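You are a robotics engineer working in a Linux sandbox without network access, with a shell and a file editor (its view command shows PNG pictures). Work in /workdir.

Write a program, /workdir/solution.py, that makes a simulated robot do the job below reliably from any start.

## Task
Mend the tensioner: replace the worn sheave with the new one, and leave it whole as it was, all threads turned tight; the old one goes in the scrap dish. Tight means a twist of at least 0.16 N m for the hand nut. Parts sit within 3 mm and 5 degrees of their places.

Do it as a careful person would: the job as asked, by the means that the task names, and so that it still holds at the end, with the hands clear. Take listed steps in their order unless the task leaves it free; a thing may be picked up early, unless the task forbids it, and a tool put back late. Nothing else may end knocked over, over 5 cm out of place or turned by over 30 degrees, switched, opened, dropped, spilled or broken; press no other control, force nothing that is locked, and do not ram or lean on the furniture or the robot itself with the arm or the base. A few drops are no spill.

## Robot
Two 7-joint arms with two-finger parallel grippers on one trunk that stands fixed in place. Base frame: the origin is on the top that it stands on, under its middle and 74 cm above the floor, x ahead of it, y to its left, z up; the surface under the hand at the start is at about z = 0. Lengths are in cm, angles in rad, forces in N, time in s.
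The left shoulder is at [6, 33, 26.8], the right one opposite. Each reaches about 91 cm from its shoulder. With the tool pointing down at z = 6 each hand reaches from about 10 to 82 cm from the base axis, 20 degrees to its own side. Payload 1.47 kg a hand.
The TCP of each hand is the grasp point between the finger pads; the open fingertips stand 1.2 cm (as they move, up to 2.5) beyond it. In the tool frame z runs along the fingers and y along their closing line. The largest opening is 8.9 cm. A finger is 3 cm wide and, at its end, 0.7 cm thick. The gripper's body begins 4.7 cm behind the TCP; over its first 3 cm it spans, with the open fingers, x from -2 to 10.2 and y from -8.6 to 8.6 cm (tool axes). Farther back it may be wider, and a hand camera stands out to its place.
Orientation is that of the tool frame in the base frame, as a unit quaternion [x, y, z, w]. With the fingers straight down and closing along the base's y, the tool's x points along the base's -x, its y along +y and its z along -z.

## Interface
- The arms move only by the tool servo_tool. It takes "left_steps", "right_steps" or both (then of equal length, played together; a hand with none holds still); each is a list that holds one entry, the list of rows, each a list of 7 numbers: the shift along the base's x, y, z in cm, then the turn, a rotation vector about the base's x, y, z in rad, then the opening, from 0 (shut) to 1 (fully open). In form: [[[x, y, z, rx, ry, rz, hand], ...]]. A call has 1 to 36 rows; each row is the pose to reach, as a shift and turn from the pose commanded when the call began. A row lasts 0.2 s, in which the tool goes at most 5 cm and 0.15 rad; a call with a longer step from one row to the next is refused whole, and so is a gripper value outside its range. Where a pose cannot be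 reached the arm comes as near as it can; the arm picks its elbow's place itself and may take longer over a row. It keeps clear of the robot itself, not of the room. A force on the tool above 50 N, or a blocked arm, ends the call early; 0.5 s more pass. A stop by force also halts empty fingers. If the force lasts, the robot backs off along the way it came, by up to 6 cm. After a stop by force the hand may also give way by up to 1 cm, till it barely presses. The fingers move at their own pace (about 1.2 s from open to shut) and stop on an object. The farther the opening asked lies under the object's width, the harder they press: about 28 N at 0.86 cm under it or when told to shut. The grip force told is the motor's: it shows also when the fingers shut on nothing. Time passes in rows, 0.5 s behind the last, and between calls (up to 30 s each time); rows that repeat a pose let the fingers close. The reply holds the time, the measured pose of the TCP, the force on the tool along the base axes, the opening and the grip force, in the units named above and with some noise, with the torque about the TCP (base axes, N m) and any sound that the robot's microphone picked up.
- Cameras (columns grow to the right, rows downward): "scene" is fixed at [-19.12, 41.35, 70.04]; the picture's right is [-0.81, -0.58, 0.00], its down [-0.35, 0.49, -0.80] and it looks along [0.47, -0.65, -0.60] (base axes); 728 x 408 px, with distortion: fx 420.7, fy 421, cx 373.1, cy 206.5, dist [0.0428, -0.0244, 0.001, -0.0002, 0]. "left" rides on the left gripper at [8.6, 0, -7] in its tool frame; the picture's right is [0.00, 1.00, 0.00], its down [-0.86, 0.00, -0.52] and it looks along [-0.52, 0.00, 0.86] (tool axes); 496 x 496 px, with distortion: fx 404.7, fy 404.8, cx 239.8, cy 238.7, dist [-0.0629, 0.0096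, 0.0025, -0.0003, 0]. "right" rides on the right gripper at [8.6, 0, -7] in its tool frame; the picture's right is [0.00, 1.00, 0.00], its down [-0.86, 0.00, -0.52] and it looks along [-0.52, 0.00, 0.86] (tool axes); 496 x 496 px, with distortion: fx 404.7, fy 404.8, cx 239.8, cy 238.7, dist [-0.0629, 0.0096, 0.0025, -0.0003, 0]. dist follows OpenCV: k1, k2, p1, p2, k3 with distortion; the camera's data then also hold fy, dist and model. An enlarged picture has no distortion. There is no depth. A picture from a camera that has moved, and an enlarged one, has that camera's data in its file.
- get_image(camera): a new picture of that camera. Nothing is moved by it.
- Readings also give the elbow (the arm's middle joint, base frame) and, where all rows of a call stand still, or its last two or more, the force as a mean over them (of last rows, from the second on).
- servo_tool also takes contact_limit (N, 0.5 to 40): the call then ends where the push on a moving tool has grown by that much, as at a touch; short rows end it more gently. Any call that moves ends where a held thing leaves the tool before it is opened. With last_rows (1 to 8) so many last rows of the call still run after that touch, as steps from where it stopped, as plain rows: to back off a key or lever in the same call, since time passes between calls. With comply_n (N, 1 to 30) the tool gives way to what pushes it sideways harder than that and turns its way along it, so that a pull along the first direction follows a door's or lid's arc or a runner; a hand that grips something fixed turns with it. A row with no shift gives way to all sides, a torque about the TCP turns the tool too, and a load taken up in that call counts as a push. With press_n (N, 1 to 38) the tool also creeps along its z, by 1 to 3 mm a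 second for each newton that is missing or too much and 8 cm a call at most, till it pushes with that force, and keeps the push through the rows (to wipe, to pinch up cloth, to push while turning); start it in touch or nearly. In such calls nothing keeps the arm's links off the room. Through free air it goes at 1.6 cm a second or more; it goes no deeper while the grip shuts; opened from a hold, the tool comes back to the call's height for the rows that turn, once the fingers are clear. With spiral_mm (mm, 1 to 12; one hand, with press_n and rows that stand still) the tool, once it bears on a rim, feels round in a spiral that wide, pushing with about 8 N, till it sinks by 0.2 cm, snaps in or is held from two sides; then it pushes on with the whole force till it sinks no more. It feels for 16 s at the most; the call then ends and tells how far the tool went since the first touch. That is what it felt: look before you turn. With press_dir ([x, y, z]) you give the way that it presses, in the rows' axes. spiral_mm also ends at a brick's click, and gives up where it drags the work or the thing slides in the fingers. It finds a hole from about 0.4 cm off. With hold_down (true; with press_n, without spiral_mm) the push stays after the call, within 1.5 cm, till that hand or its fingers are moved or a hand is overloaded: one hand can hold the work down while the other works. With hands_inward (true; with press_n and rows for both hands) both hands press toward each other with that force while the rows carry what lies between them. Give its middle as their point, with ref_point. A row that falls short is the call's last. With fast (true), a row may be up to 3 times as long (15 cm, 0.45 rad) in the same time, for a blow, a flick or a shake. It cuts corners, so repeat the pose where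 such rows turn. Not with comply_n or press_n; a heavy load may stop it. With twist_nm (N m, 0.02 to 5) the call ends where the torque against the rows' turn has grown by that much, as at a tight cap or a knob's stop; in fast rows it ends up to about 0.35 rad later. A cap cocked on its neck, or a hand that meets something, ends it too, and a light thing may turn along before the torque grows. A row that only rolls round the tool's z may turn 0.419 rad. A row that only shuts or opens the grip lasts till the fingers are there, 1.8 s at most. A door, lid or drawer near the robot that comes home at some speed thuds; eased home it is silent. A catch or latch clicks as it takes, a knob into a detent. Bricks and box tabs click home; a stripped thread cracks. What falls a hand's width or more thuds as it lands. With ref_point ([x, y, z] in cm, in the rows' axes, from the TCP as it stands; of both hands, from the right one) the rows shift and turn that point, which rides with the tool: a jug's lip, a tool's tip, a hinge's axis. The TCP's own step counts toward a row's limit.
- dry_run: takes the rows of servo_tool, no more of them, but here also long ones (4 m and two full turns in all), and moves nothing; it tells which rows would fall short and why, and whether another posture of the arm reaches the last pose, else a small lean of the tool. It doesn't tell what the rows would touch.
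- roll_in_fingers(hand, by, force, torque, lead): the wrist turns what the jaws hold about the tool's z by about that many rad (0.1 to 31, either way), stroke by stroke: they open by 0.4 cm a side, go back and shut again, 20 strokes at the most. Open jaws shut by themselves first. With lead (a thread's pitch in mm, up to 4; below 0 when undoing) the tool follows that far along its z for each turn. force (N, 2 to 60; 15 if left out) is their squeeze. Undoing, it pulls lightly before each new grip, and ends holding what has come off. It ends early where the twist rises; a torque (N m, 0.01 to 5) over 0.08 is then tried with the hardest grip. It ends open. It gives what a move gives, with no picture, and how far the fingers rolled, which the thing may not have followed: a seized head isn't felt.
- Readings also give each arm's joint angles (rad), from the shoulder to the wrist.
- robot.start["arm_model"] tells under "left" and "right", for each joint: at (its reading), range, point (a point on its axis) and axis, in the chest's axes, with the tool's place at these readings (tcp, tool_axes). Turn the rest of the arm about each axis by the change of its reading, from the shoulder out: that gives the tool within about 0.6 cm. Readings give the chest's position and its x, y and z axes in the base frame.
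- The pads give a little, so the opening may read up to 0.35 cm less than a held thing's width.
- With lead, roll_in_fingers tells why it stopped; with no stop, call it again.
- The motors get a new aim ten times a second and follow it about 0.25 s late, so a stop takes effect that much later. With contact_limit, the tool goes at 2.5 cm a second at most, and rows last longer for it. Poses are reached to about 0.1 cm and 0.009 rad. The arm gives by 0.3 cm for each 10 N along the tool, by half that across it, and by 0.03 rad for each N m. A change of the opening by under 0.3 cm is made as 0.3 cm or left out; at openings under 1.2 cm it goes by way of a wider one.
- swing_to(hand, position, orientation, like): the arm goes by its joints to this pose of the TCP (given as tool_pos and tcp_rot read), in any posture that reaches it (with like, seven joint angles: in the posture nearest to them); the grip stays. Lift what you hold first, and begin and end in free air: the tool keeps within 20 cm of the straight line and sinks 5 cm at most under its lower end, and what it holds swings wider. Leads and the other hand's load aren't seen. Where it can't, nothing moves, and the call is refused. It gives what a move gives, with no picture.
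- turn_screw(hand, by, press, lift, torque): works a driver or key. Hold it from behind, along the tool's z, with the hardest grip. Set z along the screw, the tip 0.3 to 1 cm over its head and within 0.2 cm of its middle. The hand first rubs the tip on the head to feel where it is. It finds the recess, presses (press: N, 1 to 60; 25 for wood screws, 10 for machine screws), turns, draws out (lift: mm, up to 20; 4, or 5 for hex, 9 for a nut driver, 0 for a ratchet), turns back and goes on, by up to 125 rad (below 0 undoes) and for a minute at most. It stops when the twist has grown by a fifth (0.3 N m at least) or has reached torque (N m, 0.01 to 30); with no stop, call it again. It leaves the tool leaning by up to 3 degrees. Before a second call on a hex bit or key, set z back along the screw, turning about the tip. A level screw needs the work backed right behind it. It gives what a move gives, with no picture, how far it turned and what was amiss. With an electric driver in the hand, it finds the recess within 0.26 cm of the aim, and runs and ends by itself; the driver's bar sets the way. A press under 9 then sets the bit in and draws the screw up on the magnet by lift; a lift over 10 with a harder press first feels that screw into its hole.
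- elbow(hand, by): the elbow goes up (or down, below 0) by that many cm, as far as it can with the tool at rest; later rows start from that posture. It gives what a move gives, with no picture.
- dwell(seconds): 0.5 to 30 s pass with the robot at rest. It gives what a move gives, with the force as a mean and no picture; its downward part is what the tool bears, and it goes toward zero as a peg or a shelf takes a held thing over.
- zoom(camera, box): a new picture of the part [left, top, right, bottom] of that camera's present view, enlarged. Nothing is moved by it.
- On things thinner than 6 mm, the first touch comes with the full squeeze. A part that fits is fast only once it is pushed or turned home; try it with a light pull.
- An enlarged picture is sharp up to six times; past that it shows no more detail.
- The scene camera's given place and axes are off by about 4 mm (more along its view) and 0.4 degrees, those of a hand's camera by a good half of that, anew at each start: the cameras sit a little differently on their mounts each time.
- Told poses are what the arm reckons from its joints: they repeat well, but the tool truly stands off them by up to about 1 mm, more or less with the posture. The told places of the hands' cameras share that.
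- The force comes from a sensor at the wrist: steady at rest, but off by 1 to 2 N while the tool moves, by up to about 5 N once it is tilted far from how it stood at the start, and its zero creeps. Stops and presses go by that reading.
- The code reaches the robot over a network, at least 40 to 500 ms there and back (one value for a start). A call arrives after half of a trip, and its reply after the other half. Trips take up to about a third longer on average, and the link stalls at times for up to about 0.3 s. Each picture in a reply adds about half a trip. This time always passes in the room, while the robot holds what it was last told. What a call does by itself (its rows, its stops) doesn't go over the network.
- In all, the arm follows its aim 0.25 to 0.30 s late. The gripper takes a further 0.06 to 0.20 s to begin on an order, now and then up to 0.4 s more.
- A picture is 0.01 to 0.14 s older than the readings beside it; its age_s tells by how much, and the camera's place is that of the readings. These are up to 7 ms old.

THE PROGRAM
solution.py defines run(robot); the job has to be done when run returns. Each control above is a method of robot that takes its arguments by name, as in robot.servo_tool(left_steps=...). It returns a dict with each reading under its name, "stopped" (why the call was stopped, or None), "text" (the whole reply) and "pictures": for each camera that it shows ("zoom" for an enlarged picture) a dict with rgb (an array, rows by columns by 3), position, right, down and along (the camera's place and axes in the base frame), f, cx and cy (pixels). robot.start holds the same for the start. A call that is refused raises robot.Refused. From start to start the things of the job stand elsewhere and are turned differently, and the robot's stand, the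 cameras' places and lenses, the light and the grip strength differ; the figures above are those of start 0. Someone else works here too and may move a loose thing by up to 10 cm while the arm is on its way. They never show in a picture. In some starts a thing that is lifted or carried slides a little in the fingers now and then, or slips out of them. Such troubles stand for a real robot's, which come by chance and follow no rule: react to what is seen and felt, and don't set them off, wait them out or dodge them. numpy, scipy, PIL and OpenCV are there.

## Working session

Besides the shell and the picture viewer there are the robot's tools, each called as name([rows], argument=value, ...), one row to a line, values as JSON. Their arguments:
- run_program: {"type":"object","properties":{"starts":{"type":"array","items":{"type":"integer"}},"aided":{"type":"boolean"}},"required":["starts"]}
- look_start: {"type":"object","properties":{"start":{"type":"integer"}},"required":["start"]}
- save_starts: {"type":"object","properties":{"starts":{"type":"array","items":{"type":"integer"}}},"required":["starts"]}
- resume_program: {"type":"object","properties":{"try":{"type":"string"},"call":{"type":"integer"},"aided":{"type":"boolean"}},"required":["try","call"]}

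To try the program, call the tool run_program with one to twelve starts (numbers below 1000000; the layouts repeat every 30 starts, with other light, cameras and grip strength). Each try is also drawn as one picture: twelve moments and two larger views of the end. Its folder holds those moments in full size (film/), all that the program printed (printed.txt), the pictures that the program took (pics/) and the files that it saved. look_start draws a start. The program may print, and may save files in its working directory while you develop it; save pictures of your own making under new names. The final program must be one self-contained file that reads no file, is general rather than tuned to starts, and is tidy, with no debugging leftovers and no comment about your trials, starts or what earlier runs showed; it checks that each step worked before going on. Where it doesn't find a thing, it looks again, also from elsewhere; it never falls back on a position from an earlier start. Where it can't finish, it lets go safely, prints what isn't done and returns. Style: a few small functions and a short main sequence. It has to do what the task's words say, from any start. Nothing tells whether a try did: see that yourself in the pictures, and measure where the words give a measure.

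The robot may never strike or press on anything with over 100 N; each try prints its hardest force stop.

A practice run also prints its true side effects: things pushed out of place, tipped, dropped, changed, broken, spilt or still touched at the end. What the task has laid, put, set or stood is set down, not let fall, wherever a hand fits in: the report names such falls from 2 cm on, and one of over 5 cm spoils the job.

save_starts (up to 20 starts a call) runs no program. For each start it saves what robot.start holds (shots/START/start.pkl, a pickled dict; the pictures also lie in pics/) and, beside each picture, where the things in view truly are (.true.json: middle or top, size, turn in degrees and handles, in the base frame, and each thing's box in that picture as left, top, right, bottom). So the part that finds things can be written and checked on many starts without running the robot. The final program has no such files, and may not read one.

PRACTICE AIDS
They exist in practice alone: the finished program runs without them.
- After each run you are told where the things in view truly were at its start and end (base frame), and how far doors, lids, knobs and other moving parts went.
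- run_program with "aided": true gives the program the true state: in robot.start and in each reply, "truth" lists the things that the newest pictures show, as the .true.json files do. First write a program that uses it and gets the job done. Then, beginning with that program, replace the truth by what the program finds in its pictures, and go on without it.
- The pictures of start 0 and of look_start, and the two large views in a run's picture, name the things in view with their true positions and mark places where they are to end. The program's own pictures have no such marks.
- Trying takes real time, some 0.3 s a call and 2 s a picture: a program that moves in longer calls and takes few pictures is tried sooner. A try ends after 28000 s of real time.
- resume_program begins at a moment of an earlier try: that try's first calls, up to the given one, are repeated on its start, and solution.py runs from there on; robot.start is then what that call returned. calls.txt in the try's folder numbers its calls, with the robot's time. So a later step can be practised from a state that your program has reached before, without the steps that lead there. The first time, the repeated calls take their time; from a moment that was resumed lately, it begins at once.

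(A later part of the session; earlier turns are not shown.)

```bash
cd /workdir; d=$(ls -d runs/* | tail -1); sed -n '/^\[73\]/,$p' $d/log.txt | grep -v travel | cut -c1-200
```

```text
[73]   >> fingers rolled: -2.269 | strokes: 2 | stopped: it has come off its thread and is still held
[73 325s] unscrew [ 28.04 -15.1   14.74] 3.41
[74 329s] lifted [ 28.03 -15.09  16.27] [ 0.1 -0.4 -0.3] 3.41 None
[74 329s] spot nut [ 13.5 -12.    0. ] 0.01 2.16
[79 343s] laid [-0.   -0.03  0.21] [ 0.1 -0.5  0.6] 3.41 stopped in row 12 (left hand): the force on the tool changed by as muc
[85 352s] measure link [ 30.71 -15.    12.1    0.     0.     0.  ] 0.75 off [-0.14 -0.09  0.  ]
[88 357s] grasp [-0.02  0.04  0.08] [-0.1 -0.4  0.2] None
[89 358s] shut 2.79 [-0.02  0.03  0.08] [ 0.  -0.4  0.4]
[90 361s] lifted [ 30.77 -14.95  16.13] [-0.2 -0.4 -0.5] 2.79 None
[90 361s] spot link [ 25.5 -31.5   0. ] 0.41 2.14
[95 371s] laid [ 0.08 -0.01  0.37] [-0.1  0.   0.6] 2.79 stopped in row 11 (left hand): the force on the tool changed by as muc
[101 380s] measure sheave [ 28.  -14.9  10.3   0.    0.    0. ] 0.84 off [-0.05  0.06  0.  ]
[101 380s] colour [1.82 1.1  0.54]
[103 384s] grasp [ 0.05  0.04 -0.01] [ 0.6 -0.4  0.3] None
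[104 385s] shut 3.41 [ 0.04  0.03 -0.  ] [ 0.3 -0.7  0.6]
[105 390s] lifted [ 28.02 -14.94  17.02] [ 0.3 -0.6 -0.7] 3.41 None
[105 390s] spot sheave [36.   1.5  0. ] 0.81 2.39
[110 400s] laid [0.01 0.06 0.04] [ 0.4 -0.4  0.5] 3.41 stopped in row 13 (left hand): the force on the tool changed by as muc
[116 409s] measure spacer [ 28.04 -14.93   9.4    0.     0.     0.  ] 0.78 off [-0.01  0.04  0.  ]
[118 413s] grasp [ 0.02 -0.03  0.03] [ 0.3 -0.4  0.2] None
[119 414s] shut 2.2 [ 0.01 -0.03  0.04] [ 0.3 -0.4  0.4]
[120 419s] lifted [ 28.   -14.97  16.19] [ 0.7 -0.3 -0.1] 2.2 None
[120 419s] spot spacer [46.5 22.5  0. ] 0.41 2.16
[125 433s] laid [0.06 0.06 0.05] [ 0.1 -0.7  0.2] 2.2 stopped in row 13 (left hand): the force on the tool changed by as muc
[131 450s] measure sheave [ 28.02 -14.89   7.6    0.     0.     0.  ] 0.77 off [-0.03  0.08  0.  ]
[131 450s] colour [1.96 1.17 0.57]
[133 453s] grasp [-0.04 -0.02  0.04] [ 0.3 -0.5  0.2] None
[134 454s] shut 3.41 [-0.05 -0.02  0.04] [ 0.3 -0.6  0.4]
[135 460s] lifted [ 27.97 -14.85  16.96] [ 0.4 -0.5 -0.7] 3.41 None
[135 460s] spot sheave [51.  28.5  0. ] 0.41 2.02
[140 475s] laid [-0.02 -0.04  0.05] [ 0.1 -0.5  0.5] 3.41 stopped in row 15 (left hand): the force on the tool changed by as muc
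[146 493s] measure spacer [ 28.04 -14.92   6.7    0.     0.     0.  ] 0.71 off [-0.01  0.05  0.  ]
[148 496s] grasp [ 0.    0.03 -0.08] [ 0.6 -0.5  0.3] None
[149 497s] shut 2.2 [-0.02 -0.    0.02] [ 0.6 -0.6  1.5]
[150 504s] lifted [ 28.03 -14.88  16.08] [ 0.3 -0.5 -0.3] 2.2 None
[150 504s] spot spacer [60.  34.5  0. ] 0.41 1.82
[155 519s] laid [-0.03  0.02  0.04] [ 0.3 -0.7  0.2] 2.2 stopped in row 13 (left hand): the force on the tool changed by as muc
[161 538s] measure sheave [ 28.02 -14.9    4.9    0.     0.     0.  ] 0.73 off [-0.03  0.06  0.  ]
[161 538s] colour [1.08 0.65 0.43]
[163 541s] grasp [-0.05  0.02  0.04] [ 0.6 -0.4  0. ] None
[164 543s] shut 3.41 [-0.05  0.    0.06] [ 0.7 -0.8  0.3]
[166 551s] lifted [ 27.98 -14.87  17.02] [ 0.4 -0.8 -0.7] 3.41 None
[166 551s] dish ease 0.0 -1.17
[166 551s] spot sheave [45. 39.  0.] 0.81 1.44
[171 566s] laid [0.01 0.03 0.08] [-0.4 -0.2  0.4] 3.41 stopped in row 13 (left hand): the force on the tool changed by as muc
[177]   >> right hand out of reach, approached as far as the arm can: row 25 (row 25: the arm would meet the other arm; short by 2.4 cm and 0.035 rad)
[179 592s] measure sheave [44.86 38.82  0.    0.    0.    0.96] 0.55 off [-0.15 -0.21  0.  ]
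[179 592s] colour [1.15 0.68 0.42]
[181 596s] grasp [-0.07  0.02  0.04] [-0.4  0.8  0.2] None
[182 597s] shut 3.41 [-0.06  0.01  0.03] [-0.4  0.6  0.5]
[183]   >> right hand out of reach, approached as far as the arm can: row 9 (row 9: the arm would meet the other arm; short by 1.6 cm and 0.0 rad)
[188 617s] laid [-0.05  0.08  0.3 ] [-0.4  0.7 -0.4] 3.35 stopped in row 10 (right hand): the force on the tool changed by as mu
[195 632s] measure sheave [35.32 22.24  0.    0.    0.    0.  ] 0.92 off [-0.18 -0.26  0.  ]
[195 632s] colour [1.83 1.06 0.47]
[197 636s] grasp [ 0.01 -0.   -0.03] [ 0.  -0.9 -0.1] None
[198 638s] shut 3.41 [ 0.   -0.01 -0.03] [-0.2 -0.9 -0.1]
[202 644s] measure sheave [ 28.08 -14.95  16.21   0.     0.    -0.73] 0.83 off [ 0.02 -0.06  0.01]
[202 644s] colour [2.   1.24 0.63]
[203 646s] lower 15.7 [-0.01 -0.   15.7 ] [ 0.3 -0.5 -0.3] None
[204 648s] lower 14.8 [ 0.01 -0.01 14.85] [ 0.4 -0.6 -0.6] None
[205 650s] lower 13.6 [-0.02 -0.01 13.6 ] [ 0.4 -0.6 -0.6] None
[206 650s] measure sheave [ 28.02 -14.9   13.6    0.     0.    -0.73] 0.83 off [0.02 0.01 0.  ]
[206 650s] colour [1.9  1.17 0.58]
[207 652s] lower 12.3 [ 0.05  0.04 12.3 ] [ 0.6 -0.7 -0.8] None
[208 655s] lower 11.4 [ 0.01 -0.02 11.38] [ 0.4 -0.6 -0.4] None
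[209 659s] lower 5.4 [ 0.01 -0.08  5.39] [ 0.1 -0.5 -0.5] None
[210 662s] lower 4.5 [-0.04  0.    4.89] [ 0.4 -0.5  0.6] stopped in row 11 (left hand): the force on the tool changed by as muc
[211 662s] measure sheave [ 28.01 -14.9    4.89   0.     0.    -0.73] 0.65 off [ 0.04 -0.    0.  ]
[211 662s] colour [1.87 1.09 0.56]
[218 676s] measure spacer [59.96 34.49  0.    0.    0.    0.44] 0.81 off [-0.   -0.03  0.  ]
[220 680s] grasp [-0.03 -0.03 -0.03] [ 0.3 -0.7  0.1] None
[221 682s] shut 2.2 [-0.03 -0.03 -0.02] [ 0.5 -0.8  0.4]
[225 692s] measure spacer [ 28.07 -14.94  16.19   0.     0.    -0.73] 0.78 off [ 0.01 -0.06  0.  ]
[226 694s] lower 15.7 [ 0.    0.02 15.7 ] [ 0.4 -0.7  0.1] None
[227 696s] lower 14.8 [ 0.01  0.01 14.8 ] [ 0.6 -0.5  0. ] None
[228 697s] lower 14.5 [ 0.04 -0.   14.57] [ 0.4 -0.4  0. ] None
[229 697s] measure spacer [ 28.09 -14.89  14.57   0.     0.    -0.73] 0.78 off [0.04 0.02 0.  ]
[230 699s] lower 12.3 [-0.04 -0.04 12.22] [ 0.4 -0.5  0. ] None
[231 702s] lower 11.4 [ 0.01 -0.02 11.38] [ 0.3 -0.8 -0.2] None
[232 705s] lower 7.2 [-0.02 -0.01  7.32] [-0.5 -3.   0.6] None
[233 708s] lower 6.3 [-0.02 -0.02  6.71] [ 0.1 -1.5  0.9] stopped in row 10 (left hand): the force on the tool changed by as muc
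[234 708s] measure spacer [ 28.02 -14.88   6.71   0.     0.    -0.73] 0.54 off [0.02 0.04 0.  ]
[241 722s] measure sheave [51.   28.48  0.    0.    0.    0.31] 0.92 off [0.01 0.02 0.  ]
[241 722s] colour [1.64 0.9  0.41]
[243 726s] grasp [-0.02  0.09  0.05] [ 0.4 -0.7  0.1] None
[244 727s] shut 3.41 [-0.02  0.08  0.07] [ 0.5 -0.7  0.3]
[248 737s] measure sheave [ 28.04 -14.91  16.2    0.    -0.01  -0.73] 0.83 off [-0.01 -0.01 -0.03]
[248 737s] colour [1.92 1.18 0.59]
[249 738s] lower 15.7 [ 0.04 -0.01 15.73] [ 0.6 -0.3 -0.5] None
[250 740s] lower 14.8 [-0.01  0.02 14.78] [ 0.4 -0.5 -0.3] None
[251 742s] lower 13.6 [-0.01  0.04 13.56] [ 0.3 -0.4 -0.6] None
[252 742s] measure sheave [ 27.99 -14.89  13.56   0.     0.    -0.73] 0.83 off [-0.01 -0.02  0.  ]
[252 742s] colour [1.89 1.16 0.58]
[253 744s] lower 12.3 [-0.01 -0.08 12.27] [ 0.4 -0.9 -0.6] None
[254 747s] lower 11.4 [-0.01  0.02 11.45] [ 0.6 -0.9 -0.6] None
[255 750s] lower 8.1 [ 0.04 -0.    8.08] [ 0.4 -0.7 -0.5] None
[256 752s] lower 7.2 [ 0.01 -0.    7.59] [ 0.4 -0.5  0.9] stopped in row 11 (left hand): the force on the tool changed by as muc
[257 752s] measure sheave [ 28.02 -14.93   7.59   0.     0.    -0.73] 0.69 off [-0.   -0.03  0.  ]
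[257 752s] colour [1.76 1.03 0.52]
[264 766s] measure spacer [46.46 22.51  0.    0.    0.    0.15] 0.81 off [-0.1  -0.05  0.  ]
[266 769s] grasp [ 0.   -0.03  0.02] [ 0.2 -0.7  0. ] None
[267 771s] shut 2.2 [ 0.01 -0.03  0.02] [ 0.2 -0.9  0.1]
[271 780s] measure spacer [ 28.15 -14.87  16.22   0.     0.    -0.73] 0.9 off [ 0.04 -0.04  0.  ]
[272 782s] lower 15.7 [-0.    0.02 15.69] [ 0.5 -0.6 -0.2] None
[273 784s] lower 14.8 [-0.02 -0.05 14.83] [ 0.6 -0.6  0.1] None
[274 785s] lower 14.5 [ 0.04 -0.01 14.54] [ 0.5 -0.8 -0.1] None
[275 785s] measure spacer [ 28.04 -14.9   14.54   0.     0.    -0.73] 0.81 off [-0.01  0.01  0.  ]
[276 788s] lower 12.3 [-0.02  0.03 12.21] [ 0.4 -0.5 -0.1] None
[277 790s] lower 11.4 [-0.04 -0.02 11.46] [ 0.7 -0.6  0. ] None
[278 792s] lower 9.9 [ 0.02 -0.05  9.91] [ 0.6 -0.4 -0.1] None
[279 795s] lower 9.0 [ 0.06 -0.02  9.35] [ 0.6 -0.5  1. ] stopped in row 11 (left hand): the force on the tool changed by as muc
[280 795s] measure spacer [ 28.05 -14.94   9.35   0.     0.    -0.73] 0.68 off [-0.03 -0.01  0.  ]
[286 804s] measure sheave [36.    1.53  0.    0.    0.    0.01] 0.92 off [-0.01 -0.04  0.  ]
[286 804s] colour [1.72 0.97 0.46]
[288 807s] grasp [ 0.03 -0.03  0.02] [ 0.4 -0.5 -0.1] None
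[289 808s] shut 3.41 [ 0.03 -0.04  0.03] [ 0.2 -0.3 -0.2]
[293 813s] measure sheave [ 27.95 -14.86  16.24   0.     0.01  -0.73] 0.83 off [-0.01 -0.01 -0.01]
[293 813s] colour [2.   1.24 0.62]
[294 815s] lower 15.7 [ 0.07 -0.01 15.68] [ 0.6 -0.5 -0.5] None
[295 817s] lower 14.8 [ 0.02  0.02 14.78] [ 0.6 -0.7 -0.6] None
[296 819s] lower 13.6 [-0.05 -0.06 13.59] [ 0.6 -0.5 -0.8] None
[297 819s] measure sheave [ 27.96 -14.94  13.59   0.     0.    -0.73] 0.83 off [-0.    0.02  0.  ]
[297 819s] colour [1.86 1.15 0.57]
[298 820s] lower 12.3 [-0.01  0.01 12.3 ] [ 0.6 -0.6 -0.5] None
[299 824s] lower 11.4 [-0.02  0.01 11.43] [ 0.8 -0.6 -0.7] None
[300 825s] lower 10.8 [ 0.01 -0.01 10.76] [ 0.3 -0.9 -0.8] None
[301 827s] lower 9.9 [ 0.01 -0.03 10.27] [ 0.9 -0.6  0.4] stopped in row 10 (left hand): the force on the tool changed by as muc
[302 827s] measure sheave [ 28.02 -14.93  10.27   0.     0.    -0.73] 0.74 off [-0.01  0.    0.  ]
[302 827s] colour [1.83 1.09 0.55]
[308 836s] measure link [ 25.66 -31.5    0.     0.     0.    -0.87] 0.78 off [0.08 0.01 0.  ]
[311 840s] grasp [-0.06 -0.08  0.  ] [ 0.4 -0.3 -0.2] None
[312 841s] shut 2.79 [-0.03 -0.09  0.13] [0.4 0.3 0.8]
[316 847s] measure link [ 30.75 -15.04  16.25   0.     0.     0.  ] 0.88 off [-0.05 -0.07  0.  ]
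[317 848s] lower 15.7 [ 0.01 -0.06 15.74] [ 0.2 -0.4 -0.6] None
[318 851s] lower 14.8 [ 0.06 -0.01 14.76] [ 0.1 -0.5 -0.3] None
[319 852s] lower 14.6 [-0.03  0.04 14.64] [ 0.4 -0.5 -0.2] None
[320 852s] measure link [ 30.8  -14.9   14.64   0.     0.     0.  ] 0.91 off [-0.02  0.02  0.  ]
[321 854s] lower 12.3 [-0.   -0.04 12.23] [ 0.2 -0.4 -0.6] None
[322 856s] lower 11.7 [-0.01 -0.07 12.13] [0.1 0.  0.8] stopped in row 6 (left hand): the force on the tool changed by as much
[323 856s] measure link [ 30.82 -14.96  12.13   0.     0.     0.  ] 0.8 off [-0.02  0.07  0.  ]
[329 865s] measure nut [ 13.54 -12.12   0.     0.     0.    -1.4 ] 0.67 off [ 0.04 -0.09  0.  ]
[331 869s] grasp [0.05 0.   0.05] [ 0.2 -0.5  0.2] None
[332 870s] shut 3.35 [0.05 0.01 0.05] [ 0.1 -0.2  0.2]
[336 875s] measure nut [ 27.83 -14.69  16.15   0.     0.    -0.72] 0.92 off [-0.16  0.12  0.  ]
[337 876s] lower 15.7 [-0.07 -0.01 15.77] [ 0.1 -0.2  0. ] None
[338 879s] lower 14.8 [-0.03 -0.02 15.06] [-1.   2.6  6.5] None
[339 880s] lower 14.0 [-0.03  0.01 15.  ] [-0.1  0.2 -0.2] stopped in row 4 (left hand): the force on the tool changed by as much
[340 880s] measure nut [ 27.91 -14.86  15.     0.     0.    -0.72] 0.92 off [0.01 0.01 0.  ]
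[341]   >> fingers rolled: 3.84 | strokes: 2 | stopped: the grip shut on nothing
[341 902s] screw [ 27.86 -14.88  14.77] 0.0
[347 911s] measure cap [28.56  1.44  0.    0.    0.   -0.54] 1.0 off [ 0.03 -0.05  0.  ]
[349 914s] grasp [-0.06 -0.    0.03] [ 0.2 -0.6  0.3] None
[350 916s] shut 1.6 [-0.06  0.01  0.03] [ 0.4 -0.4  0.4]
[354 920s] measure cap [ 28.01 -14.96  16.23   0.     0.    -0.73] 0.92 off [ 0.02 -0.01  0.  ]
[355 922s] lower 15.7 [ 0.03  0.06 15.63] [ 0.2 -0.2 -0.1] None
[356 924s] lower 14.8 [ 0.07 -0.04 15.14] [-0.2  1.8  6.3] None
[357 925s] lower 15.0 [ 0.08 -0.06 15.14] [0.6 2.1 8. ] None
[358 926s] lower 14.1 [-0.   -0.02 15.14] [ 0.6 -0.3  1. ] stopped in row 4 (left hand): the force on the tool changed by as much
[359 926s] measure cap [ 28.01 -15.01  15.14   0.     0.    -0.73] 0.94 off [-0.02 -0.01  0.  ]
[360 927s] press [ 28.03 -15.01  15.14] [0.4 0.  2.7]
[361 928s] press [ 28.04 -15.05  15.13] [-0.1  1.9  6.6]
[362 929s] press [ 28.   -15.06  15.13] [0.8 2.  8.3]
[363 930s] press [ 28.   -15.07  15.13] [ 0.4  4.  12.3]
[364 931s] press [ 28.   -15.11  15.13] [ 0.2  4.6 14. ]
[365 932s] press [ 28.   -15.11  15.13] [-0.7  5.2 17.7]
[366 933s] press [ 28.   -15.12  15.13] [-0.9  6.3 19.7]
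[367 934s] press [ 28.02 -15.11  15.1 ] [-1.3  7.5 23.3]
[368 935s] press [ 28.05 -15.16  15.02] [-1.   7.7 23.5]
[369 936s] press [ 28.1  -15.2   14.87] [-0.1  7.1 23.6]
[370 937s] press [ 28.09 -15.21  14.72] [ 0.4  6.4 23.7]
[371 938s] press [ 28.08 -15.2   14.72] [-0.4  8.4 26.7]
```

```bash
cd /workdir && ls && cat build.sh && wc -l src/*.py && cat src/a_head.py src/b_view.py
```

```text
__pycache__
build.sh
dbg.py
e1.py
e2.py
e3.py
e4.py
e5.py
e6.py
e7.py
e8.py
e9.py
kin.py
lib0.py
mont.py
off.py
pics
runs
shots
solution.py
src
start0
t1.py
t2.py
t3.py
t4.py
t5.py
t6.py
t7.py
t8.py
tmp
vis0.py
#!/bin/bash
# build.sh [try call]  -> development solution.py
cat src/a_head.py src/b_view.py src/c_map.py src/d_hand.py src/e_job.py src/z_dev.py > solution.py
if [ -n "$1" ]; then echo "REPLAY = ('$1', $2)" >> solution.py; else echo "REPLAY = None" >> solution.py; fi
python3 -m py_compile solution.py
  104 src/a_head.py
   66 src/b_view.py
   92 src/c_map.py
  140 src/d_hand.py
  299 src/e_job.py
   56 src/z_dev.py
  757 total
"""Mend the tensioner: strip it down to the worn sheave, scrap that, and build it up with the new one.

Lengths are in cm and angles in rad, in the base frame. A part's position is the middle of its foot.
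"""
from dataclasses import dataclass, field

import cv2
import numpy as np
from scipy import ndimage
from scipy.optimize import least_squares
from scipy.spatial.transform import Rotation

UP = np.array([0.0, 0.0, 1.0])


def wrap(angle):
    return (angle + np.pi) % (2 * np.pi) - np.pi


def heading(angle):
    return np.stack([np.cos(angle), np.sin(angle), 0 * angle], -1)


def bearing(vector):
    return np.arctan2(vector[..., 1], vector[..., 0])


def span(vector):
    """Length of a vector as seen from above."""
    return np.hypot(vector[..., 0], vector[..., 1])


def at_height(point, z):
    return np.array([point[0], point[1], z])


# ---------------------------------------------------------------- the parts

# Weights of log red, green and blue that fall from a part to what lies round it.
LIGHT, DARK = (0.33, 0.33, 0.33), (-0.33, -0.33, -0.33)
YELLOW, BLUE = (-0.4, 1.3, -0.8), (-0.7, 0.0, 0.7)


def edges(points, normals, low, high, tint):
    """An upright wall as rows of: x, y, outward normal, lowest and highest z, colour weights."""
    return np.hstack([points, normals, np.tile([low, high, *tint], (len(points), 1))])


def circle(radius, low, high, tint):
    normals = heading(np.linspace(0, 2 * np.pi, 48, endpoint=False))[:, :2]
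    return edges(radius * normals, normals, low, high, tint)


def oblong(length, width, low, high, tint):
    sides = [((x, s * width / 2), (0, s)) for s in (-1, 1) for x in np.linspace(-0.47, 0.47, 20) * length]
    ends = [((s * length / 2, y), (s, 0)) for s in (-1, 1) for y in np.linspace(-0.4, 0.4, 12) * width]
    return edges(*map(np.array, zip(*sides, *ends)), low, high, tint)


@dataclass(eq=False)
class Kind:
    name: str
    height: float
    radius: float  # of the room that it takes up
    width: float  # between the fingers
    grip: float  # height of the finger tips above its foot
    tilt: float  # lean of the tool that holds it
    outline: np.ndarray


LEAN = 0.62  # lets the fingers go down beside the axle with the palm clear of its top
CAP = Kind("cap", 1.6, 0.8, 1.6, 0.4, 0.0, circle(0.8, 0.05, 1.42, YELLOW))
NUT = Kind("nut", 1.4, 1.7, 3.4, 0.25, 0.0, circle(1.67, 0.17, 1.25, DARK))
LINK = Kind("link", 0.8, 4.6, 2.8, 0.15, 0.0, oblong(8.8, 2.8, 0.0, 0.8, BLUE))
SPACER = Kind("spacer", 0.9, 1.1, 2.2, 0.15, LEAN, np.vstack([
    circle(1.1, 0.85, 0.9, YELLOW), circle(0.74, 0.9, 0.9, DARK)]))
SHEAVE = Kind("sheave", 1.8, 4.5, 3.4, 1.05, LEAN, np.vstack([
    circle(0.885, 1.8, 1.8, LIGHT), circle(1.21, 1.8, 1.8, DARK), circle(3.62, 0.9, 0.9, DARK)]))

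# The tensioner from its base up, with the height of each part's foot.
STACK = [(SHEAVE, 2.2), (SPACER, 4.0), (SHEAVE, 4.9), (SPACER, 6.7), (SHEAVE, 7.6), (SPACER, 9.4),
         (SHEAVE, 10.3), (LINK, 12.1), (NUT, 13.0), (CAP, 14.5)]
SHOULDER_TOP, STUD_TOP, POST_TOP = 12.0, 15.4, 13.5  # the axle narrows to a threaded stud
POST_GAP = 5.6  # from the axle to the guard post
PITCH_MM = 1.25
DISH_FLOOR = 0.4


@dataclass(eq=False)
class Part:
    kind: Kind
    place: np.ndarray  # where it was last known to be
    seat: np.ndarray = None  # where it belongs
    yaw: float = 0.0
    worn: bool = False


class Stuck(Exception):
    """The job can't go on."""


class Retry(Exception):
    """This part has to be found and taken again."""


# ---------------------------------------------------------------- seeing

class View:
    """A picture without distortion, its colours scaled so that the table is (1, 1, 1)."""

    def __init__(self, picture, table, mount_error):
        self.axes = np.array([picture[key] for key in ("right", "down", "along")])
        self.eye = np.array(picture["position"]) + mount_error @ self.axes
        self.focal, self.middle = picture["f"], np.array([picture["cx"], picture["cy"]])
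        self.rgb = (picture["rgb"] / table).astype(np.float32)
        self.log = np.log(cv2.GaussianBlur(self.rgb, (0, 0), 0.8) + 0.15)

    def project(self, points):
        local = (points - self.eye) @ self.axes.T
        return local[..., :2] / np.maximum(local[..., 2:], 1e-3) * self.focal + self.middle

    def sample(self, image, points):
        """The image's values where these points show; NaN outside the picture."""
        pixels = self.project(points).astype(np.float32)
        return cv2.remap(image, pixels, None, cv2.INTER_LINEAR, borderValue=(np.nan,) * 3)

    def trace(self, outline, pose):
        """Points and normals of an outline's silhouette; pose is x, y, z and a rotation vector."""
        turn = Rotation.from_rotvec(pose[3:])
        eye = turn.inv().apply(self.eye - pose[:3])
        faces_eye = ((eye[:2] - outline[:, :2]) * outline[:, 2:4]).sum(1) > 0
        z = np.where(faces_eye, outline[:, 4], outline[:, 5])
        return pose[:3] + turn.apply(np.c_[outline[:, :2], z]), turn.apply(np.c_[outline[:, 2:4], 0 * z])

    def contrast(self, outline, points, normals, gap):
        """How much the part's colour falls across each of these points (rows: the outline's)."""
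        normals = gap * normals[:, None]
        fall = self.sample(self.log, points - normals) - self.sample(self.log, points + normals)
        return np.nan_to_num((fall * outline[:, None, 6:]).sum(2))

    def search(self, outline, pose, reach):
        """The pose, shifted by up to reach in x and y, at which the outline stands out most."""
        steps = np.arange(-reach, reach + 0.01, 0.15)
        shifts = np.stack(np.meshgrid(steps, steps, [0.0]), -1).reshape(-1, 3)
        points, normals = self.trace(outline, pose)
        score = np.tanh(self.contrast(outline, points[:, None] + shifts, normals, 0.15) / 0.3).mean(0)
        return pose + np.r_[shifts[score.argmax()], 0, 0, 0]

    def fit(self, outline, pose, free):
        """Moves the free numbers of the pose till the outline lies on edges. Gives the share that does."""
        pose, free = np.array(pose, float), list(free)

        def misses(values):
            pose[free] = values
            return ((self.project(self.trace(outline, pose)[0]) - found) * across).sum(1) * seen / scale

        for reach in (0.3, 0.15, 0.08):
            points, normals = self.trace(outline, pose)
            steps = np.linspace(-reach, reach, 31)
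            line = points[:, None] + steps[:, None] * normals[:, None]
            fall = self.contrast(outline, line, normals, 0.04)
            weight = np.maximum(fall - 0.8 * fall.max(1, keepdims=True), 0) + 1e-9
            found = self.project(points + normals * (weight @ steps / weight.sum(1))[:, None])
            seen = fall.max(1) > 0.07
            along = self.project(points + 0.01 * np.cross(UP, normals)) - self.project(points)
            across = along[:, ::-1] * [1, -1] / (np.linalg.norm(along, axis=1, keepdims=True) + 1e-9)
            scale = self.focal / np.linalg.norm(pose[:3] - self.eye)
            left = misses(least_squares(misses, pose[free], loss="cauchy", f_scale=reach / 4).x)
        return pose, np.mean(seen & (np.abs(left) < 0.05))
```

```bash
cd /workdir && cat src/c_map.py src/d_hand.py
```

```text
CELL = 0.5
GRID = np.stack(np.meshgrid(np.arange(-15, 110, CELL), np.arange(-90, 90, CELL), [0.0], indexing="ij"), -1)[:, :, 0]
TRUNK = [(np.zeros(3), 6.5, 13.0), (np.array([2.0, 0, 0]), 2.5, 99.0)]  # middle, radius and top of its foot and pole
# Lowest and highest hue, least saturation, least brightness beside the table's.
ORANGE, RED, LEMON, NAVY = (15, 42, 0.45, 0.9), (-12, 10, 0.4, 0.7), (44, 68, 0.4, 1.1), (200, 232, 0.4, 0.7)


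def tinted(colour):
    def test(view):
        hue, saturation, value = cv2.split(cv2.cvtColor(view.rgb, cv2.COLOR_RGB2HSV))
        return ((hue - colour[0]) % 360 < colour[1] - colour[0]) & (saturation > colour[2]) & (value > colour[3])
    return test


def largest(mask):
    labels, _ = ndimage.label(mask)
    return labels == 1 + np.bincount(labels.ravel(), minlength=2)[1:].argmax()


def bare(view):
    """The pixels that show the bare table: its widest smooth, grey stretch."""
    log = np.log(cv2.GaussianBlur(view.rgb, (0, 0), 1.5) + 0.02)
    grey = log.mean(2)
    plain = (np.ptp(log, axis=2) < 0.16) & (grey > -0.7) & (grey < 0.3) & (np.hypot(*np.gradient(grey)) < 0.02)
    return largest(ndimage.binary_opening(plain, iterations=4))


def share(views, test, z):
    """For each cell of the grid at this height, the share of the pictures in which it passes the test."""
    passed, shown = 0.0, 0.5
    for view in views:
        masks = np.dstack([test(view), view.rgb.max(2) > 0.3]).astype(np.float32)
        cells = np.nan_to_num(view.sample(masks, GRID + z * UP))
        passed, shown = passed + cells[..., 0], shown + cells[..., 1]
    return passed / shown


def ring(cells, inner, outer):
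    """The mean of a map over a ring round each cell."""
    n = int(outer / CELL)
    radius = np.hypot(*np.mgrid[-n:n + 1, -n:n + 1]) * CELL
    kernel = ((radius >= inner) & (radius <= outer)).astype(np.float32)
    return cv2.filter2D(cells.astype(np.float32), -1, kernel / kernel.sum(), borderType=cv2.BORDER_CONSTANT)


def peak(score, least):
    return GRID.reshape(-1, 3)[score.argmax()].copy() if score.max() > least else None


def read(cells, points):
    index = np.moveaxis((points - GRID[0, 0])[..., :2] / CELL, -1, 0)
    return ndimage.map_coordinates(cells, index, order=1)


class Bench:
    """Where the things stand and where the table is free."""

    def __init__(self, views):
        table = share(views, bare, 0.0)
        lit = ring(share(views, tinted(LEMON), 15.5), 0, 0.6) * ring(share(views, tinted(ORANGE), 11.2), 2.5, 4.2)
        self.axle = peak(lit, 0.2)
        self.dish = peak(ring(share(views, tinted(RED), 1.5), 0, 7.5), 0.55)
        self.spare = peak(ring(share(views, tinted(ORANGE), 0.9), 1.7, 4.2) * ring(table, 5.5, 7.5), 0.3)
        self.missing = [name for name, place in
                        (("tensioner", self.axle), ("scrap dish", self.dish), ("new sheave", self.spare)) if place is None]
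        if self.missing:
            return
        link = share(views, tinted(NAVY), 12.6) * (span(GRID - self.axle) < 8)
        self.post = bearing(((GRID - self.axle) * link[..., None]).sum((0, 1)))
        free = largest(ndimage.binary_closing(table > 0.25, iterations=2) | (span(GRID - self.spare) < 6))
        self.room = ndimage.distance_transform_edt(free) * CELL
        known = (span(GRID - self.axle - 2 * heading(self.post)) < 12) | (span(GRID - self.dish) < 11.5) | (span(GRID) < 11)
        tall = ndimage.binary_opening(~(free | known), iterations=2, border_value=1)
        self.to_tall = ndimage.distance_transform_edt(~tall) * CELL
        self.loose = []  # the parts that lie on the table
        self.top = 16.1  # of what is on the axle

    def clearance(self, points, targets):
        """How far each row of points is from the things, but for the one that its target is in.

        Whatever wasn't seen to be bare table or a known thing counts as tall.
        """
        way = heading(self.post)
        discs = [(self.axle + 2 * way, 9.0, 2.2), (self.axle, 4.5, self.top), (self.axle, 1.0, STUD_TOP),
                 (self.axle + POST_GAP * way, 0.5, POST_TOP), (self.dish, 9.0, 3.0), *TRUNK]
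        discs += [(part.place, part.kind.radius, part.kind.height) for part in self.loose]
        gaps = [(read(self.to_tall, points), 28.0)] + [
            (span(points - middle) - radius + 99 * (span(targets - middle) < radius)[:, None], top)
            for middle, radius, top in discs]
        return np.min([np.hypot(np.maximum(gap, 0), np.maximum(points[..., 2] - top, 0)) for gap, top in gaps], 0)


# ---------------------------------------------------------------- moving

WHOLE, NEAR = [0, 0, 496, 496], [100, 160, 380, 440]  # boxes of a hand's picture
FULL_OPENING, FINGER_TIP = 8.9, 2.52
HIGH = 18.5  # finger tips this high carry any part over the tensioner
# Balls (x, y, z, radius) in the tool's frame that cover the fingers, the palm, the camera and the body.
BALLS = np.array([(x, side * y, z, radius) for side in (-1, 1) for x, y, z, radius in (
    (0, 2.5, 1.5, 1.0), (0, 4, -2.5, 2.2), (0, 3.5, -7, 3.5), (8, 2.5, -8, 2.5), (0, 5, -25, 5.5))]
    + [(0, 0, -12, 5.5), (0, 0, -18, 5.5), (0, 0, -25, 6)])


def attitude(azimuth, tilt):
    """The tool pointing down, its top leant by tilt toward the azimuth, its camera on the far side."""
    return Rotation.from_euler("ZY", np.stack(np.broadcast_arrays(azimuth, tilt + np.pi), -1))


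def pinch(tilt):
    """The point in the tool's frame that is on a held part's axis, level with the fingers' lowest edge."""
    return np.array([-1.5, 0, FINGER_TIP]) + np.interp(tilt, [0, LEAN], [1.5, 0.18]) * np.array(
        [np.cos(tilt), 0, np.sin(tilt)])


class Hand:
    """One arm. Its point is the pinch point; its turn is its azimuth counted from the way to its shoulder."""

    def __init__(self, robot, side):
        self.robot, self.side, self.reply = robot, side, robot.start
        self.sign = 1 if side == "left" else -1
        self.shoulder = np.array([6.0, 33.0 * self.sign, 26.8])
        self.opening, self.tilt, self.usual_turn = FULL_OPENING, 0.0, 0.4 * self.sign
        self.table_colour, self.mount_error = None, np.zeros(3)

    def reading(self, name):
        return np.array(self.reply[f"{self.side}_{name}"])

    rotation = property(lambda self: Rotation.from_quat(self.reading("tcp_rot")))
    point = property(lambda self: self.reading("tool_pos") + self.rotation.apply(pinch(self.tilt)))
    azimuth = property(lambda self: bearing(self.rotation.apply([0, 1, 0])) - np.pi / 2)
    width = property(lambda self: float(self.reading("gripper_width")))
    force = property(lambda self: self.reading("contact_force"))

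    def inward(self, points):
        return bearing(self.shoulder - points)

    def turn(self):
        wrist = self.sign * self.reading("joint angles")[6] if self.tilt == 0 else 0.0
        return wrist + wrap(self.azimuth - self.inward(self.point) - wrist)

    def rows(self, rows, **options):
        """Plays rows of shift and turn. Gives the reason if they were cut short."""
        steps = [[*map(float, row), self.opening / FULL_OPENING] for row in rows]
        self.reply = self.robot.servo_tool(**{f"{self.side}_steps": [steps]}, **options)
        return self.reply["stopped"]

    def follow(self, places, rotations, **options):
        for first in range(0, len(places), 36):
            some = slice(first, first + 36)
            turns = (rotations[some] * self.rotation.inv()).as_rotvec()
            if self.rows(np.hstack([places[some] - self.reading("tool_pos"), turns]), **options):
                break
        return self.reply["stopped"]

    def go(self, point, rotation=None, step=3.0, **options):
        """Takes the pinch point straight there, step cm a row."""
        start, now = self.point, self.rotation
        swing = np.zeros(3) if rotation is None else (rotation * now.inv()).as_rotvec()
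        count = int(max(np.linalg.norm(point - start) / step, np.linalg.norm(swing) / 0.1)) + 1
        done = np.arange(1, count + 1)[:, None] / count
        rotations = Rotation.from_rotvec(done * swing) * now
        return self.follow(start + done * (point - start) - rotations.apply(pinch(self.tilt)), rotations, **options)

    def rise(self, by, step, **options):
        return self.go(self.point + by * UP, step=step, **options)

    def set_opening(self, opening):
        self.opening = float(np.clip(opening, 0, FULL_OPENING))
        self.rows([np.zeros(6)])

    def arc(self, point, turn, tilt):
        """Points, turns and tilts of a way to this pose that goes round the shoulder."""
        start = np.array([span(self.point - self.shoulder), bearing(self.point - self.shoulder), self.point[2],
                          self.turn(), self.tilt])
        change = np.array([span(point - self.shoulder), bearing(point - self.shoulder), point[2], turn, tilt]) - start
        length = np.linalg.norm(change[:3] * [1, start[0] + max(change[0], 0), 1])
        count = int(max(length / 3.5, (abs(change[1] + change[3]) + abs(change[4])) / 0.12)) + 2
        reach, angle, z, turns, tilts = (start + np.linspace(0, 1, count + 1)[1:, None] * change).T
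        return at_height(self.shoulder, 0) + reach[:, None] * heading(angle) + z[:, None] * UP, turns, tilts

    def swing(self, point, turn, tilt):
        points, turns, tilts = self.arc(point, turn, tilt)
        rotations = attitude(self.inward(points) + turns, tilts)
        self.tilt = tilt
        return self.follow(points - rotations.apply([pinch(each) for each in tilts]), rotations)

    def ease(self, bench, points, turns, tilt):
        """By how many cm each pose is clear of the things and inside the arm's range."""
        axes = attitude(self.inward(points) + turns, tilt).as_matrix()
        balls = points[:, None] + np.einsum("nij,kj->nki", axes, BALLS[:, :3] - pinch(tilt))
        flange, along = balls[:, -1], axes[:, :, 2]
        back = heading(self.inward(flange))
        back -= along * (back * along).sum(1, keepdims=True)
        wrist = flange + 7.6 * back / np.linalg.norm(back, axis=1, keepdims=True)
        stretch = np.linalg.norm(wrist - self.shoulder, axis=1)
        clear = bench.clearance(np.concatenate([balls, wrist[:, None]], 1), points) - np.r_[BALLS[:, 3], 6]
        return np.min([clear.min(1), 64.5 - stretch, (stretch - 17) / 2], 0)

    def best_turns(self, bench, points, tilt, turns=np.linspace(-2.2, 2.2, 23)):
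        """For each point the best of these turns, its ease, and a merit that also counts how usual it is."""
        ease = np.array([self.ease(bench, points, np.full(len(points), turn), tilt) for turn in turns])
        merit = np.minimum(ease, 3) - 0.6 * np.abs(turns - self.usual_turn)[:, None]
        return turns[merit.argmax(0)], ease[merit.argmax(0), np.arange(len(points))], merit.max(0)

    def best_turn(self, bench, point, tilt):
        return [values[0] for values in self.best_turns(bench, point[None], tilt)]

    def travel(self, bench, point, turn, tilt):
        """Goes up, across at the lowest height that is clear, and stays over the point."""
        z = max(HIGH, point[2])
        if span(point - self.point) < 3 and abs(turn - self.turn()) < 0.2 and tilt == self.tilt:
            return self.swing(at_height(point, max(point[2], self.point[2])), turn, tilt)
        points, turns, tilts = self.arc(point, turn, tilt)
        heights = z + np.arange(0, 17, 4)
        ease = [min(self.ease(bench, at_height(each, z)[None], one[None], lean)[0]
                    for each, one, lean in zip(points, turns, tilts)) for z in heights]
        z = heights[np.minimum(ease, 0.5).argmax()]
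        LOG("travel", self.side, at_height(point, z), turn, np.array(ease), self.reading("joint angles"))
        if self.point[2] < z - 1 and self.rise(z - self.point[2], 3.0):
            return self.reply["stopped"]
        return self.swing(at_height(point, z), turn, tilt)

    def picture(self, box):
        return self.robot.zoom(camera=self.side, box=box)["pictures"]["zoom"]

    def look(self, box=NEAR):
        return View(self.picture(box), self.table_colour, self.mount_error)

    def holds(self, kind):
        return abs(self.width - kind.width) < 0.4
```

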